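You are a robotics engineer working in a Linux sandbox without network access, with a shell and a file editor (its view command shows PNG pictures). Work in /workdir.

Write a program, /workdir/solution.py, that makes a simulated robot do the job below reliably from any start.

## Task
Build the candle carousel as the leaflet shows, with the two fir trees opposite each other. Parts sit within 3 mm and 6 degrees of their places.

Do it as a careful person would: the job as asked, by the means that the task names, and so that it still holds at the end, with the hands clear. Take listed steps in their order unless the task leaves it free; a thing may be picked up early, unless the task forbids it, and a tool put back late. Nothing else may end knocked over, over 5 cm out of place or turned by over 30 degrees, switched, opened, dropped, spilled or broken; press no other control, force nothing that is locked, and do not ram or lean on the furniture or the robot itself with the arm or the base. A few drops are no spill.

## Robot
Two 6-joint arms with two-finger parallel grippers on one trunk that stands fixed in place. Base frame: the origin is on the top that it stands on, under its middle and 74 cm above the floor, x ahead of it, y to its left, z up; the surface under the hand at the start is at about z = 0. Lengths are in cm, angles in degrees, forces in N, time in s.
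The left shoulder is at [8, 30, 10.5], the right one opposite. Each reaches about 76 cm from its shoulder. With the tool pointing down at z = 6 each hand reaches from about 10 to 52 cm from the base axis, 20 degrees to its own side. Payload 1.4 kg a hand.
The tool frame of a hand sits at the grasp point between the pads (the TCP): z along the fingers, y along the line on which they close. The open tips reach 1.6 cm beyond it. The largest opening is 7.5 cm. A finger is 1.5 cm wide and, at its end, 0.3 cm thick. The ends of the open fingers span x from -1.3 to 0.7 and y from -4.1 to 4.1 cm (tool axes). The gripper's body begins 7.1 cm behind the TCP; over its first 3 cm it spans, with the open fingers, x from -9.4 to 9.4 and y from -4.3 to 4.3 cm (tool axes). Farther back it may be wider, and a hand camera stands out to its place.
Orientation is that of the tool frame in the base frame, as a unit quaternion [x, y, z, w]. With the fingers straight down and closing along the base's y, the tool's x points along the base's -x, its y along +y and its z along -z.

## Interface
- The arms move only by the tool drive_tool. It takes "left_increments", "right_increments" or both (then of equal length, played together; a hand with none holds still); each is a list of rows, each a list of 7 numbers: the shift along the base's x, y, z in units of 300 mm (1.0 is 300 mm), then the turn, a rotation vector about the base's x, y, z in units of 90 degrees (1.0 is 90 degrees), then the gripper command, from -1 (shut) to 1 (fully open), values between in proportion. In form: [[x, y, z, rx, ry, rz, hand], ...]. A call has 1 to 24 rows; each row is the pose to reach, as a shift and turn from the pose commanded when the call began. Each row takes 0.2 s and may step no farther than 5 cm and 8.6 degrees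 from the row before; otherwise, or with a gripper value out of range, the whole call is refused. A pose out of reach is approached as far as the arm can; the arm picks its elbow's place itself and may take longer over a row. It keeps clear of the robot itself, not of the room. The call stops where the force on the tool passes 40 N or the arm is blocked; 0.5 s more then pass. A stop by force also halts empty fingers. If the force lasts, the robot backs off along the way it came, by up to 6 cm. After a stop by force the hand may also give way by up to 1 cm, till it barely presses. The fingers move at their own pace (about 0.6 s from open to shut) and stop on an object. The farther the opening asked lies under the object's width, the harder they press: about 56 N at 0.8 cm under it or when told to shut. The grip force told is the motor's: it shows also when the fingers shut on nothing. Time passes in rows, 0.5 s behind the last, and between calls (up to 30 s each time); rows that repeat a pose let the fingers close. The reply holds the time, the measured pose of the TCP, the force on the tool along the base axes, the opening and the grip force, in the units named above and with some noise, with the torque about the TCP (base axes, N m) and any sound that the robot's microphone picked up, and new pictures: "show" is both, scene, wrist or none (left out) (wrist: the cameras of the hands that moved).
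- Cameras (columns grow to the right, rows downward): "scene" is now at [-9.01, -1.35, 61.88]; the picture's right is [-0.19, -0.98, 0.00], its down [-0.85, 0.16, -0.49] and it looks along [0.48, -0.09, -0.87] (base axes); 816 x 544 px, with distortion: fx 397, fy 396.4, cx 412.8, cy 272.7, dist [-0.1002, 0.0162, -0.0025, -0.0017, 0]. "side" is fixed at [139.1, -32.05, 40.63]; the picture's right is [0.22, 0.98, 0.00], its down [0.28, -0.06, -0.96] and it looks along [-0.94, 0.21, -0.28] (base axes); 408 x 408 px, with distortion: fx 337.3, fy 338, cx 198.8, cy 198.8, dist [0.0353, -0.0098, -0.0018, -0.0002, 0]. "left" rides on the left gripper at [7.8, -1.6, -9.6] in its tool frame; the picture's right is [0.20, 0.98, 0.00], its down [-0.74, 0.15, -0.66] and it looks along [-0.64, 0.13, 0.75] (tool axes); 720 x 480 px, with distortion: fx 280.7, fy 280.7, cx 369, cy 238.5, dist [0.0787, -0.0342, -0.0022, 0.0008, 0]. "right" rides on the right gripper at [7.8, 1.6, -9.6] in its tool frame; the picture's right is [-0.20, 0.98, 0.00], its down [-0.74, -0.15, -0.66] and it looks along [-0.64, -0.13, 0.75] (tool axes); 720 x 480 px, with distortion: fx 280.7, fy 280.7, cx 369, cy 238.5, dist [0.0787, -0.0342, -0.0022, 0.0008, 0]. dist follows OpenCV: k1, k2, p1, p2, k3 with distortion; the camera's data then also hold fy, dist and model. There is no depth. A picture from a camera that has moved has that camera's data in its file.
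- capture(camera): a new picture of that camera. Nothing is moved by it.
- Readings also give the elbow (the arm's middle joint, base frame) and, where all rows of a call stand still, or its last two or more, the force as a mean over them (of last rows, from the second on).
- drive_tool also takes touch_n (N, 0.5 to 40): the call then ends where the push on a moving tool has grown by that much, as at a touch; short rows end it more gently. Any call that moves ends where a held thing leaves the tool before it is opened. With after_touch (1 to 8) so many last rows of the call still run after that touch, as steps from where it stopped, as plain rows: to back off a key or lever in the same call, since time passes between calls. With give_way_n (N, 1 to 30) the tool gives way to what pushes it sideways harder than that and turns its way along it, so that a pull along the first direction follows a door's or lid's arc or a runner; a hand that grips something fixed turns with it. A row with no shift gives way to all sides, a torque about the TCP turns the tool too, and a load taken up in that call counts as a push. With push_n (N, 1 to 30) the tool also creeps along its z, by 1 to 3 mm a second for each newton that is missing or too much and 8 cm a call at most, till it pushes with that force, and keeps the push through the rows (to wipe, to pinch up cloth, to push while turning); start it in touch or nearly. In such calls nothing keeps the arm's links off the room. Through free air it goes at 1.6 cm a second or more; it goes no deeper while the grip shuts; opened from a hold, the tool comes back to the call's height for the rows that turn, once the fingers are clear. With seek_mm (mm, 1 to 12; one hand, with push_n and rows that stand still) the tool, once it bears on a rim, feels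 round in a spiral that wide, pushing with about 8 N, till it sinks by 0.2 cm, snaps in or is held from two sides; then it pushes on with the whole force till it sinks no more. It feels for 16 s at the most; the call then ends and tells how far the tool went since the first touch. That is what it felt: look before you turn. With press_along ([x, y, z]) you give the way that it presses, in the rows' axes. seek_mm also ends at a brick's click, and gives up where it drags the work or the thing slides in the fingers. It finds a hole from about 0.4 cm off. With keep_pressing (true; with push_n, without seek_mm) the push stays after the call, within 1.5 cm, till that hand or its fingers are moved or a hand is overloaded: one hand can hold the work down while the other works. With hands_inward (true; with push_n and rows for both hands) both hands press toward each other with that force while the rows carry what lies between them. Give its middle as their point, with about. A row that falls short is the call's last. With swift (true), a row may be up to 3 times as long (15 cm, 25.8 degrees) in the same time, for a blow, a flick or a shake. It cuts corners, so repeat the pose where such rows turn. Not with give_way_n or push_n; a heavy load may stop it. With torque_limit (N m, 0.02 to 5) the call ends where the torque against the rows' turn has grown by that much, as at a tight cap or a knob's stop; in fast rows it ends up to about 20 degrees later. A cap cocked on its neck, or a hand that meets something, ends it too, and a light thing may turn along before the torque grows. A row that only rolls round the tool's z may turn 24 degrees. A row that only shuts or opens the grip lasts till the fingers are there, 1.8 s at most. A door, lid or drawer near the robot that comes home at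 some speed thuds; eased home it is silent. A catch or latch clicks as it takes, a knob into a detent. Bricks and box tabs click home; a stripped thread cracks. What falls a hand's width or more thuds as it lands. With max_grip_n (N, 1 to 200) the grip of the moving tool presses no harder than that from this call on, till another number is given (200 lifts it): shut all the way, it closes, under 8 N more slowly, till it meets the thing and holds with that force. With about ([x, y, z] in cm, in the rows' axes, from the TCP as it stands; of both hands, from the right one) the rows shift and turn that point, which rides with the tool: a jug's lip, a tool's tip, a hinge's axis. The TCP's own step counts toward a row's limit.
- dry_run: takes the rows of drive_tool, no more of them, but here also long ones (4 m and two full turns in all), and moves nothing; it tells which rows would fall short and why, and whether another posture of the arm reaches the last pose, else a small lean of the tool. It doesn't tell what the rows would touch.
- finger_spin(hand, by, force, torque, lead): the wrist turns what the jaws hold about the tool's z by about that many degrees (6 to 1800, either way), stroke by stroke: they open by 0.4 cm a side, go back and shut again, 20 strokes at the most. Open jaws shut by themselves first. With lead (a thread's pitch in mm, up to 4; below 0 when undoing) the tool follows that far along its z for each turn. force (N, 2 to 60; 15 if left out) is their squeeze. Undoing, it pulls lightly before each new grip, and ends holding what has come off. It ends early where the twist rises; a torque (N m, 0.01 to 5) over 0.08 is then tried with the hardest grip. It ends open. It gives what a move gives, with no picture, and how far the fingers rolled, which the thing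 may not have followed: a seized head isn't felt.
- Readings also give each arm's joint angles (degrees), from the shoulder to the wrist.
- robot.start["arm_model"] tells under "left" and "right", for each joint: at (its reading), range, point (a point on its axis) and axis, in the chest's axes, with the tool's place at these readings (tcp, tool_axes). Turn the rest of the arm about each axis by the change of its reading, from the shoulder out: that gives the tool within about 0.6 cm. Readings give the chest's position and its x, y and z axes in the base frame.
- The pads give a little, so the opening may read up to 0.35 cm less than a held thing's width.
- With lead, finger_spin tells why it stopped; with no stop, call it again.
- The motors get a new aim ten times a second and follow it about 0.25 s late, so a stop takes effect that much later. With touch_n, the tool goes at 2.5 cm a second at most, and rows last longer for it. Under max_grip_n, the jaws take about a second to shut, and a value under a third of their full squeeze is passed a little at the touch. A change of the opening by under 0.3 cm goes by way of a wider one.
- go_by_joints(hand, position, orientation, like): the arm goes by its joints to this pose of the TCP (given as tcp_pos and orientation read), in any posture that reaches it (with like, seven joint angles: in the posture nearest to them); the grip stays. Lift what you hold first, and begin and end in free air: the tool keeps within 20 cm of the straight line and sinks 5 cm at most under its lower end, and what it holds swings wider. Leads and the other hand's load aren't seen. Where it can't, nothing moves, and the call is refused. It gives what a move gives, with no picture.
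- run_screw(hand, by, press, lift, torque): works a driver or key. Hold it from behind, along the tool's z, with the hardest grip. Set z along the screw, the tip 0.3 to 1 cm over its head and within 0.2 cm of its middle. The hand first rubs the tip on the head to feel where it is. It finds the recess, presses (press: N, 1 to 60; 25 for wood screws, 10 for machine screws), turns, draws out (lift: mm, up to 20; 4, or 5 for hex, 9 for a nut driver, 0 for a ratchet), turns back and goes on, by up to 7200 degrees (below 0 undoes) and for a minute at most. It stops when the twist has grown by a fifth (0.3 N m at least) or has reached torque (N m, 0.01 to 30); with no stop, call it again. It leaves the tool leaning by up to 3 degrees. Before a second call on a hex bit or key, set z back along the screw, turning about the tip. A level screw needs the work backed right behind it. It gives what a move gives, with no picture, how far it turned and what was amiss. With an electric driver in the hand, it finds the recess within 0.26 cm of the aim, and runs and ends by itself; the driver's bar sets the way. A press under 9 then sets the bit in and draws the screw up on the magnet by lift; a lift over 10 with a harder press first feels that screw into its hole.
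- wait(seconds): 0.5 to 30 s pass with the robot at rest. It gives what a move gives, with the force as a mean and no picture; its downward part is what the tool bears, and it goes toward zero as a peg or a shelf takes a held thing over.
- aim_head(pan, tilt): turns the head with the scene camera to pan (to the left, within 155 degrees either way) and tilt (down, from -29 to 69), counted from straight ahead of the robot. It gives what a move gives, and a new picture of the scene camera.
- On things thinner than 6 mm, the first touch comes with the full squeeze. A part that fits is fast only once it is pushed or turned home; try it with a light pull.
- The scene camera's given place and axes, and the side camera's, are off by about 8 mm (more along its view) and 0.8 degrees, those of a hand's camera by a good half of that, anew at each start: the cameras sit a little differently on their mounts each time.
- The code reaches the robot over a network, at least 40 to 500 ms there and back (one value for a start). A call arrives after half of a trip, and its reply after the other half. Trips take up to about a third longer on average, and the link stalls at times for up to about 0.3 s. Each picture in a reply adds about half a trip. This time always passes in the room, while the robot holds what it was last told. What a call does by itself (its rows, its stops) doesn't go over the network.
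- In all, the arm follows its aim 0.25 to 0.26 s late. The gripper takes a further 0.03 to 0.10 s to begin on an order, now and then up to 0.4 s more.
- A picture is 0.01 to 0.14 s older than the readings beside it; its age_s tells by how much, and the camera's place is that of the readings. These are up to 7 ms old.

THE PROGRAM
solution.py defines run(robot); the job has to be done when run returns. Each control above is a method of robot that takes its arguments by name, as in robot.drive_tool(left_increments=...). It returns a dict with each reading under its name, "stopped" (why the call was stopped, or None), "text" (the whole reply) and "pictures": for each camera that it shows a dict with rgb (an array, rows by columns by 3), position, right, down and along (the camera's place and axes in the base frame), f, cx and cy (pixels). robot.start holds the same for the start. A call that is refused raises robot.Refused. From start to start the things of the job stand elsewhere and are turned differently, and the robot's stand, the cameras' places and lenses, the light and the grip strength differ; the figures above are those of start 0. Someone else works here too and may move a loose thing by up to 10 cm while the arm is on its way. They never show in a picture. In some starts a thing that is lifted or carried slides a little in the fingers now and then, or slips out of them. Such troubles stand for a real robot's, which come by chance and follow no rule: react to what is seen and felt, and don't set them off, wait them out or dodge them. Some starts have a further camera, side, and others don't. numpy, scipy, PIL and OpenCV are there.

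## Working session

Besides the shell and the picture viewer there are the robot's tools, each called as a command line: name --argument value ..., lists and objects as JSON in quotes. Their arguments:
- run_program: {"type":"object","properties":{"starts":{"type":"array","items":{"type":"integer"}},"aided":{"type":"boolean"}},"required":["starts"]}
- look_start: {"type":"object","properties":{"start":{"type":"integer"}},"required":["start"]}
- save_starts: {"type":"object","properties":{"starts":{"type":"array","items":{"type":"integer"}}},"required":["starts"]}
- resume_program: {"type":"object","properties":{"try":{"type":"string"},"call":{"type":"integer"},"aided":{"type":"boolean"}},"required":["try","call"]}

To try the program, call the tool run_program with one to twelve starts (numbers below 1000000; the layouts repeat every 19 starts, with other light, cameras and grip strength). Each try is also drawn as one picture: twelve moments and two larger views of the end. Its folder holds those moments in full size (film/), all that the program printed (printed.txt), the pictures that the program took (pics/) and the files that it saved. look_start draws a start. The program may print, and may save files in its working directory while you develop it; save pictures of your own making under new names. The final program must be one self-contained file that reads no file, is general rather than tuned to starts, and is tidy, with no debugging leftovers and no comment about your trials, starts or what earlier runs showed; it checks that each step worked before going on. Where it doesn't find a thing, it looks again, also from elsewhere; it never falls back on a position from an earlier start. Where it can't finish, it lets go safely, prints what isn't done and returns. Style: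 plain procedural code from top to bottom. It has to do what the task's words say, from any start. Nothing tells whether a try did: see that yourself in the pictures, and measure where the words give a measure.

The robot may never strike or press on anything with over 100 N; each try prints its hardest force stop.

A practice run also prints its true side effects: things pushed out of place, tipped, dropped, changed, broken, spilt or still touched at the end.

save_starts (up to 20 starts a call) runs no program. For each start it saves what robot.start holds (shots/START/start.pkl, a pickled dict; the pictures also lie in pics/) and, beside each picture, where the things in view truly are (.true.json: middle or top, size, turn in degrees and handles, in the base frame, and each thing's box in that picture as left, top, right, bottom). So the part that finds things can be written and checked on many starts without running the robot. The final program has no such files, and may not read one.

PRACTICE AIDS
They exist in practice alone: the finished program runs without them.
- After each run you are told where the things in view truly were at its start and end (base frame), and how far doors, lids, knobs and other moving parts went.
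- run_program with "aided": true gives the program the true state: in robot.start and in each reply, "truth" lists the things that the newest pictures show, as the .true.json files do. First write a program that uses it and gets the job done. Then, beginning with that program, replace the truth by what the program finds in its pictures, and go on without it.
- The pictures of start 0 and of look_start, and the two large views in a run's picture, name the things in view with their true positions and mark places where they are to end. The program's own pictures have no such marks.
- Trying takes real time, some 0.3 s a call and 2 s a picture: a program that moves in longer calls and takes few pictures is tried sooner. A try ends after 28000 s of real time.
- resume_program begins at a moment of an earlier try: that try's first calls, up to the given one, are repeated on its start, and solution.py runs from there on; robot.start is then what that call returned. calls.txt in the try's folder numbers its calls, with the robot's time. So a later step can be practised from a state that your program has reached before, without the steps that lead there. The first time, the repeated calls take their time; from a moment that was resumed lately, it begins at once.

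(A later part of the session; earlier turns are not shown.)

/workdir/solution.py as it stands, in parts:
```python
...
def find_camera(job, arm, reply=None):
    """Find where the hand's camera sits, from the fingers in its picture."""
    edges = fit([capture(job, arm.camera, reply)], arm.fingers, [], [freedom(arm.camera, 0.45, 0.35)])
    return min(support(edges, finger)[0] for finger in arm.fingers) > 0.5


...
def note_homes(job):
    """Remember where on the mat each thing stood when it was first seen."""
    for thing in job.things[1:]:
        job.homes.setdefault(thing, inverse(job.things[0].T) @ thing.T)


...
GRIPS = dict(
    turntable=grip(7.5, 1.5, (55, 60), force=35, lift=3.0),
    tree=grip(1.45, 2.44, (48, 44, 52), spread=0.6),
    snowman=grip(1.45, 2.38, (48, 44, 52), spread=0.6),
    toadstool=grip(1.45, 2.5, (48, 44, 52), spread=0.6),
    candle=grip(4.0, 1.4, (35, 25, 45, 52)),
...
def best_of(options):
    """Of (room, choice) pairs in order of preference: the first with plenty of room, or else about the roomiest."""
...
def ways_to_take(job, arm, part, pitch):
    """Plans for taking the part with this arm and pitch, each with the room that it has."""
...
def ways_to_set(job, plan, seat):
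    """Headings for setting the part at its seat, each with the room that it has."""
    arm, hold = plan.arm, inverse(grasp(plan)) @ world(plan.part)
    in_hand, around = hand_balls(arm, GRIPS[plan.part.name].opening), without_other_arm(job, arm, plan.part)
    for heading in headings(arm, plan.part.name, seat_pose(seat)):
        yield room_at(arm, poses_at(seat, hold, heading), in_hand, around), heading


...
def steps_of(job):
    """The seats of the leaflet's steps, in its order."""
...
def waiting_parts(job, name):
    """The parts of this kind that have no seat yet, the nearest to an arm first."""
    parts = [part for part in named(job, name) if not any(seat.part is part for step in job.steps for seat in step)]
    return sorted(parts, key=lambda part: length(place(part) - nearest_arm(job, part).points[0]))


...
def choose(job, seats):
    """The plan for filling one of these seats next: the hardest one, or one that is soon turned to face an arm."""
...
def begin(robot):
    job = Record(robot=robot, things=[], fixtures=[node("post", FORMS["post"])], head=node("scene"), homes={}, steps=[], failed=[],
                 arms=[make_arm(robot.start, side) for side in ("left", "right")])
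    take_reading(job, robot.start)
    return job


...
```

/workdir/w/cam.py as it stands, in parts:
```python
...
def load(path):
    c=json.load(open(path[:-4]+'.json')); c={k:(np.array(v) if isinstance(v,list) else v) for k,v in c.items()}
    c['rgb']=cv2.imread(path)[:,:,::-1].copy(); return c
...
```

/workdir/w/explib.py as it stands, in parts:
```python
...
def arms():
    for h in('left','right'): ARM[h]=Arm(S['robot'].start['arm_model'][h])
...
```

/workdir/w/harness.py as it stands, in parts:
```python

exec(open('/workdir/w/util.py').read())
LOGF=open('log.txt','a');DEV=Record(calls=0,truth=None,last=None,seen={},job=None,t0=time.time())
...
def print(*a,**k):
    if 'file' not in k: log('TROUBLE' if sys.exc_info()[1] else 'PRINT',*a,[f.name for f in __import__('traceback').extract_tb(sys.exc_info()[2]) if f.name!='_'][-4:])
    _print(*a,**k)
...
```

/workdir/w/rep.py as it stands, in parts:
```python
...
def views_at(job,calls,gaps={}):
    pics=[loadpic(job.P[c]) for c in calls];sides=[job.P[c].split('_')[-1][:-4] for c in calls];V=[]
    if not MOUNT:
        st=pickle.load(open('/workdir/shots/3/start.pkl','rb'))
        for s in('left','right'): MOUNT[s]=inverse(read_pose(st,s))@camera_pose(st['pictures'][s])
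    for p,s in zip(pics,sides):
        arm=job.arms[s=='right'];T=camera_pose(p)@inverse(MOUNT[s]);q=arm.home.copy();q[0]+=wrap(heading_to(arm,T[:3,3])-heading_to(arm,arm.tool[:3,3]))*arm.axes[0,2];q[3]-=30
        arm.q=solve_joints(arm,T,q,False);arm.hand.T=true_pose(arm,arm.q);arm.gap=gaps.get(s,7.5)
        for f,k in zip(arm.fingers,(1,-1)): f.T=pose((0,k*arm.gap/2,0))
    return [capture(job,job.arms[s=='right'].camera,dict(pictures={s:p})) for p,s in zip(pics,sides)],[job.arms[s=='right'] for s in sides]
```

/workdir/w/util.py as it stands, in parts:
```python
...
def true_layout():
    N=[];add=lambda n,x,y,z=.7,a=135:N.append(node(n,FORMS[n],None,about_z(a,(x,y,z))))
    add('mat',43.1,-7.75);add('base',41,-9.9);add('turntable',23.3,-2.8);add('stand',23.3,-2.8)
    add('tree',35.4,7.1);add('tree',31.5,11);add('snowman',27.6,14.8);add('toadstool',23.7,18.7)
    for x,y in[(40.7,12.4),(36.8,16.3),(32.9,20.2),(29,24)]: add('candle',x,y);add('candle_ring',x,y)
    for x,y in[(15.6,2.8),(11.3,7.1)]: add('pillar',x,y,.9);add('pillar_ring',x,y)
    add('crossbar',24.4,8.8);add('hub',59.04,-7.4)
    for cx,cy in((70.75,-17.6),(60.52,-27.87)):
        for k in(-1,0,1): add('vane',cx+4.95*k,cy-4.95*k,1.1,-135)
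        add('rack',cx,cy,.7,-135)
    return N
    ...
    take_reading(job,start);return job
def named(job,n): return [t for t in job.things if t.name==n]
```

View /workdir/w/c.png

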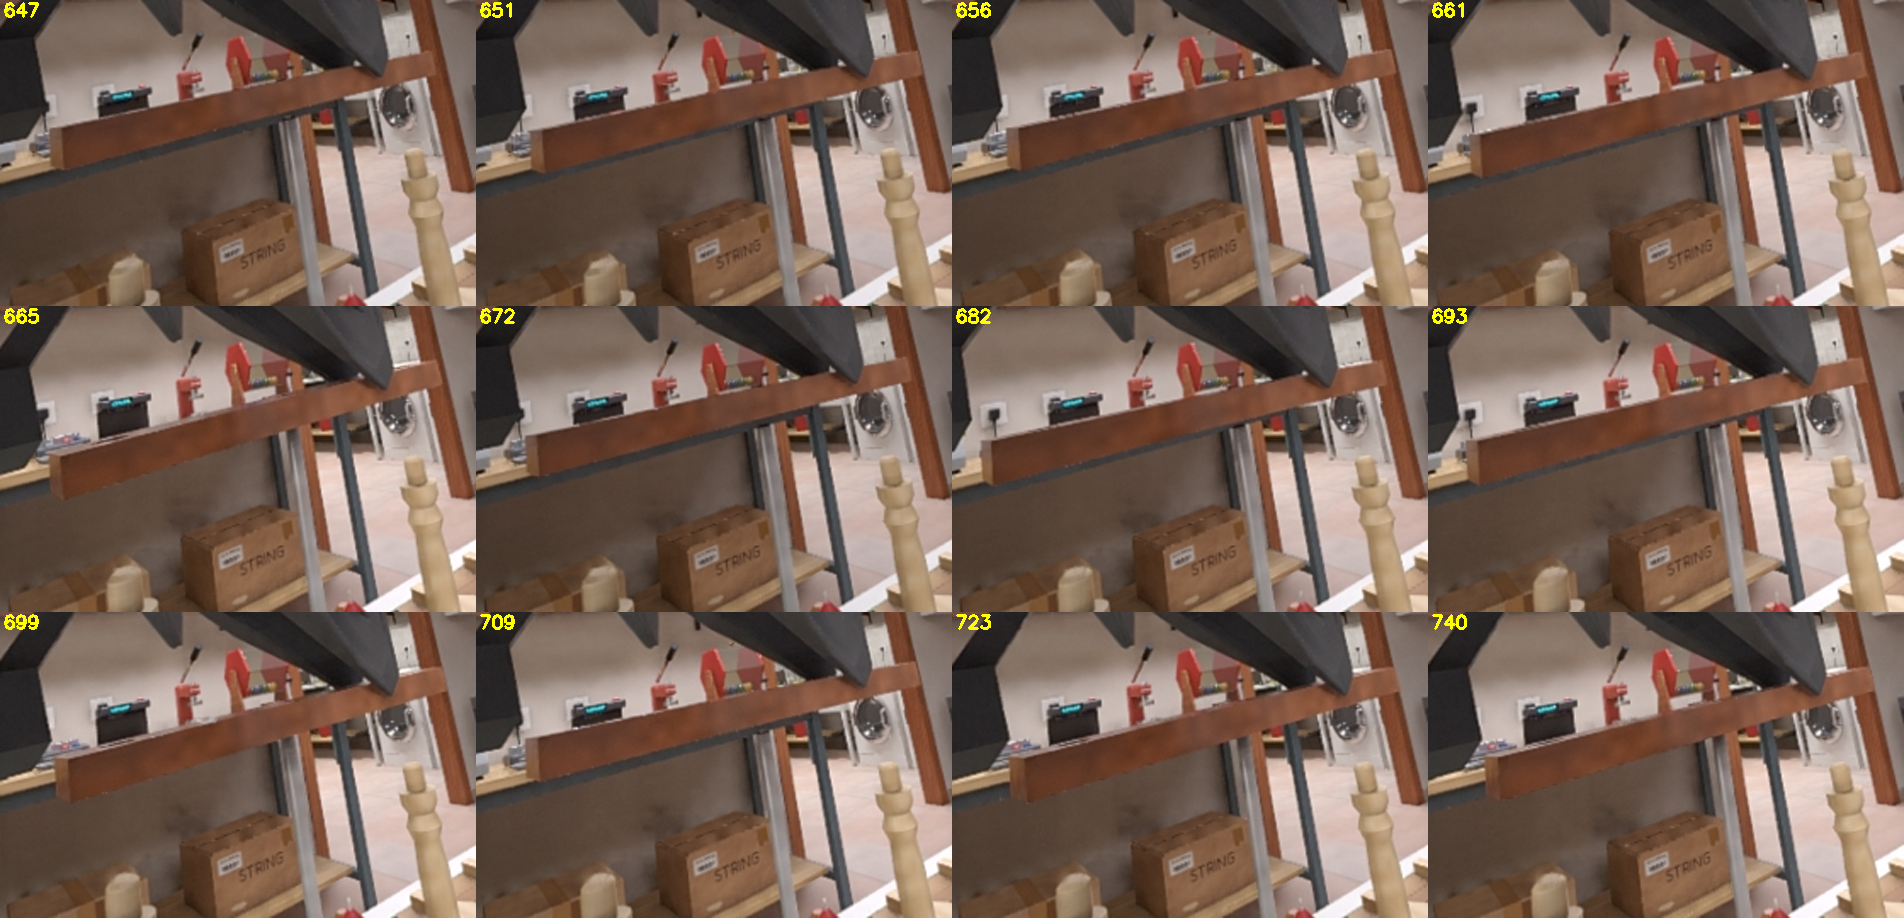

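```bash
cd /workdir && grep -n "job.failed" solution.py; grep -n "^def plan_carry" -A36 solution.py | cut -c1-190; python3 - <<'E'
import glob,os,collections,time
R=collections.defaultdict(list)
for d in glob.glob('runs/*_start*'):
    ps=[os.path.getmtime(p) for p in glob.glob(d+'/pics/*.png')]
    if not ps or not os.path.exists(d+'/calls.txt'): continue
    R[os.path.basename(d)[:3]].append((os.path.getmtime(d+'/solution.py') if os.path.exists(d+'/solution.py') else 0,min(ps),max(ps),len(open(d+'/calls.txt').readlines()),len(ps)))
f=lambda t:time.strftime('%H:%M',time.gmtime(t))
for k in sorted(R)[-16:]:
    v=R[k];print(k,len(v),'sol',f(min(x[0] for x in v)),'pics',f(min(x[1] for x in v)),f(max(x[2] for x in v)),[x[3] for x in v][:4])
print([(f(x[1]),f(x[2])) for x in R['033']])
E
```

```text
1541:        plan.merit = (plan.room + 0.2 * (take_room + set_room) - 0.02 * len(plans) - 0.4 * job.failed.count((part, arm, pitch))
2241:            job.failed += [(plan.part, plan.arm, plan.pitch)] if plan else []
1533:def plan_carry(job, arm, part, seat=None, more_pitches=()):
1534-    """Choose pitch and headings for taking the part with this arm and, if a seat is given, for setting it there.
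1535-    A long reach counts against a plan, and so do its earlier failures."""
1536-    plans = []
1537-    for pitch in GRIPS[part.name].pitches + more_pitches:
1538-        take_room, plan = best_of(ways_to_take(job, arm, part, pitch))
1539-        set_room, plan.put = best_of(ways_to_set(job, plan, seat)) if seat and take_room > 0 else (take_room, None)
1540-        plan.seat, plan.room = seat, min(take_room, set_room)
1541-        plan.merit = (plan.room + 0.2 * (take_room + set_room) - 0.02 * len(plans) - 0.4 * job.failed.count((part, arm, pitch))
1542-                      - 0.005 * length(place(part) - arm.points[0]))
1543-        plans.append(plan)
1544-    return best_plan(plans)
1545-
1546-
1547-def best_plan(plans):
1548-    return max(plans, key=lambda plan: plan.merit)
1549-
1550-
1551-def busy_space(job, arm, poses):
1552-    """The obstacles for the other arm while this one goes from where it is through the poses."""
1553-    postures = [q for q in [arm.q] + [joints_for(arm, T) for T in poses] if q is not None]
1554-    return obstacles(job, arm)[0], np.vstack([arm_balls(arm, q, hand_balls(arm, arm.opening + 2.5, held(arm))) for q in postures])
1555-
1556-
1557-def watch(job, arm, spot, poses, from_above=False):
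1558-    """Bring this hand's camera where it sees the spot while the other hand is in those poses."""
1559-    worker, ghost = other(job, arm), node("ghost", PALM, None, poses[0])
1560-    around = busy_space(job, worker, poses)
1561-    hiding = around[0] + [ghost] + [node("ghost", finger.form, ghost, finger.T) for finger in worker.fingers]
1562-    first_sight = unit((spot - apply(poses[0], worker.camera.T[:3, 3])) * [1, 1, 0])
1563-
1564-    def merit(T):
1565-        C = T @ arm.camera.T
1566-        sight, local = spot - C[:3, 3], apply(inverse(C), spot)
1567-        aside = unit(np.cross(sight, UP))
1568-        rays = sight + np.array([aside * a + UP * b - unit(sight) * 1.5 for a in (-1, 0, 1) for b in (-0.6, 0.2, 1)])
1569-        own = [node("own", finger.form, None, T @ pose((0, sign * OPEN / 2, 0))) for finger, sign in zip(arm.fingers, (1, -1))]
018 1 sol 00:18 pics 00:00 00:00 [234]
019 2 sol 00:42 pics 00:00 00:00 [16, 16]
020 8 sol 00:49 pics 00:00 00:00 [16, 16, 16, 16]
021 2 sol 01:10 pics 00:00 00:00 [700, 1014]
022 4 sol 03:43 pics 00:00 00:00 [40, 373, 1227, 707]
023 1 sol 05:00 pics 00:00 00:00 [399]
024 1 sol 05:30 pics 00:00 00:00 [732]
025 8 sol 06:03 pics 00:00 00:00 [23, 23, 57, 67]
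026 4 sol 06:18 pics 00:00 00:00 [475, 338, 150, 617]
027 4 sol 07:10 pics 00:00 00:00 [915, 952, 1220, 1423]
028 2 sol 09:51 pics 00:00 00:00 [88, 112]
029 4 sol 11:56 pics 00:00 00:00 [57, 113, 84, 74]
030 8 sol 12:13 pics 00:00 00:00 [92, 93, 92, 77]
031 12 sol 12:26 pics 00:00 00:00 [1077, 918, 843, 1065]
032 12 sol 15:10 pics 00:00 00:00 [904, 982, 10, 960]
033 10 sol 16:32 pics 00:00 00:00 [938, 963, 860, 767]
[('00:00', '00:00'), ('00:00', '00:00'), ('00:00', '00:00'), ('00:00', '00:00'), ('00:00', '00:00'), ('00:00', '00:00'), ('00:00', '00:00'), ('00:00', '00:00'), ('00:00', '00:00'), ('00:00', '00:00')]
```

```bash
cd /workdir && for d in runs/02[1-7]_* runs/033_*; do echo "$d $(wc -l < $d/calls.txt) $(ls $d/pics/*.png | wc -l) $(stat -c %y $d/solution.py | cut -c12-16) $(stat -c %y $d | cut -c12-16) $(stat -c %y $d/printed.txt | cut -c12-16) $(stat -c %z $d/film.png | cut -c12-16)"; done
```

```text
runs/021_start17 700 309 01:10 02:00 01:59 02:00
runs/021_start3 1014 440 01:10 02:14 02:13 02:14
runs/022_start12 40 21 03:43 03:47 03:46 03:47
runs/022_start14 707 323 03:43 04:32 04:30 04:32
runs/022_start18 1227 552 03:43 04:46 04:45 04:46
runs/022_start5 373 164 03:43 04:03 04:03 04:03
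runs/023_start14 399 45 05:00 05:23 05:00 05:23
runs/024_start14 732 140 05:30 06:00 05:59 06:00
runs/025_start201 67 31 06:03 06:09 06:03 06:09
runs/025_start202 23 19 06:04 06:06 06:04 06:06
runs/025_start203 26 22 06:03 06:06 06:06 06:06
runs/025_start204 56 27 06:03 06:08 06:03 06:08
runs/025_start205 23 19 06:04 06:06 06:04 06:06
runs/025_start206 23 19 06:04 06:06 06:04 06:06
runs/025_start207 65 27 06:04 06:09 06:04 06:09
runs/025_start210 57 28 06:03 06:08 06:03 06:08
runs/026_start1 475 210 06:18 06:44 06:43 06:44
runs/026_start203 150 72 06:18 06:28 06:27 06:28
runs/026_start308 617 273 06:18 06:56 06:54 06:56
runs/026_start315 338 148 06:18 06:37 06:37 06:37
runs/027_start1 952 394 07:10 08:32 08:31 08:32
runs/027_start203 1423 495 07:10 09:35 09:32 09:35
runs/027_start308 1220 476 07:10 09:20 09:18 09:20
runs/027_start315 915 368 07:10 08:46 08:44 08:46
runs/033_start3012 860 354 16:32 17:38 17:37 17:38
runs/033_start3013 335 148 16:33 16:55 16:55 16:55
runs/033_start3014 951 378 16:33 17:44 17:43 17:44
runs/033_start3015 920 365 16:32 17:51 17:49 17:51
runs/033_start3016 896 363 16:33 17:47 17:46 17:47
runs/033_start3017 941 380 16:32 17:58 17:57 17:58
runs/033_start3018 963 380 16:33 17:44 17:43 17:44
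runs/033_start3019 938 379 16:32 17:54 17:53 17:54
runs/033_start3020 767 336 16:33 17:27 17:26 17:27
runs/033_start3023 1025 420 16:33 17:50 17:49 17:50
```

```bash
cd /workdir && cat > /tmp/room.py <<'E'
import sys
exec(open(sys.argv[1]).read());exec(open('/workdir/w/util.py').read().replace('def named(job,n)','def _n(job,n)'))
st=pickle.load(open('/workdir/shots/18/start.pkl','rb')) if os.path.exists('/workdir/shots/18/start.pkl') else pickle.load(open('/workdir/shots/3/start.pkl','rb'))
class R: start=st
job=begin(R);job.things=true_layout()
for arm in job.arms: find_camera(job,arm,st)
note_homes(job);job.steps=steps_of(job)
for step in job.steps[:4]:
    for seat in step:
        p=waiting_parts(job,seat.name)[0];seat.part=p;p.parent=seat.carrier;p.T=seat.T.copy()
seats=job.steps[4];bar=named(job,'crossbar')[0]
for arm in job.arms:
    for pitch in GRIPS['crossbar'].pitches:
        t,plan=best_of(ways_to_take(job,arm,bar,pitch));s=best_of(ways_to_set(job,plan,seats[0]))[0] if t>0 else t
        print(arm.side if hasattr(arm,'side') else arm.name,pitch,round(t,2),round(s,2))
for k in range(6):
    plan=choose(job,seats);print('choice',k,job.arms.index(plan.arm),plan.pitch,round(plan.room,2),round(plan.merit,2));job.failed.append((plan.part,plan.arm,plan.pitch))
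E
timeout 120 python3 /tmp/room.py solution.py 2>&1 | tail -20
```

```text
left 45 0.66 1.6
left 40 0.66 0.48
left 35 0.63 -9.0
left 50 0.48 1.6
right 45 0.68 -9.0
right 40 0.66 -9.0
right 35 0.63 -9.0
right 50 0.62 -9.0
choice 0 0 45 0.66 0.97
choice 1 0 50 0.48 0.69
choice 2 0 45 0.66 0.57
choice 3 0 40 0.48 0.54
choice 4 0 50 0.48 0.29
choice 5 0 45 0.66 0.17
```

View /workdir/w/d.png

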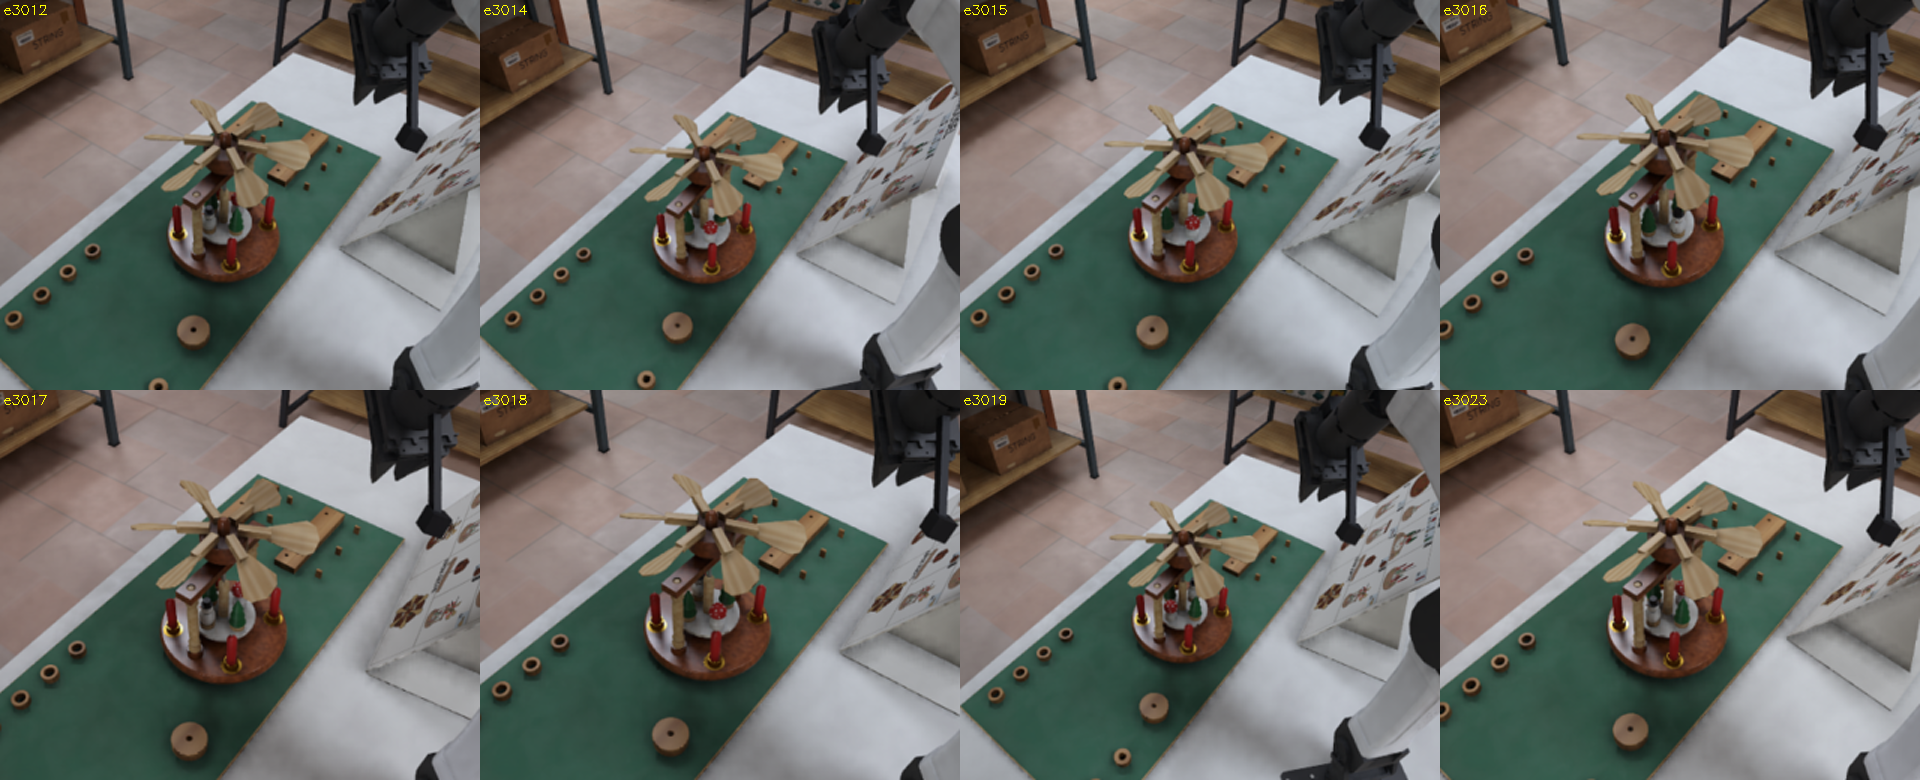

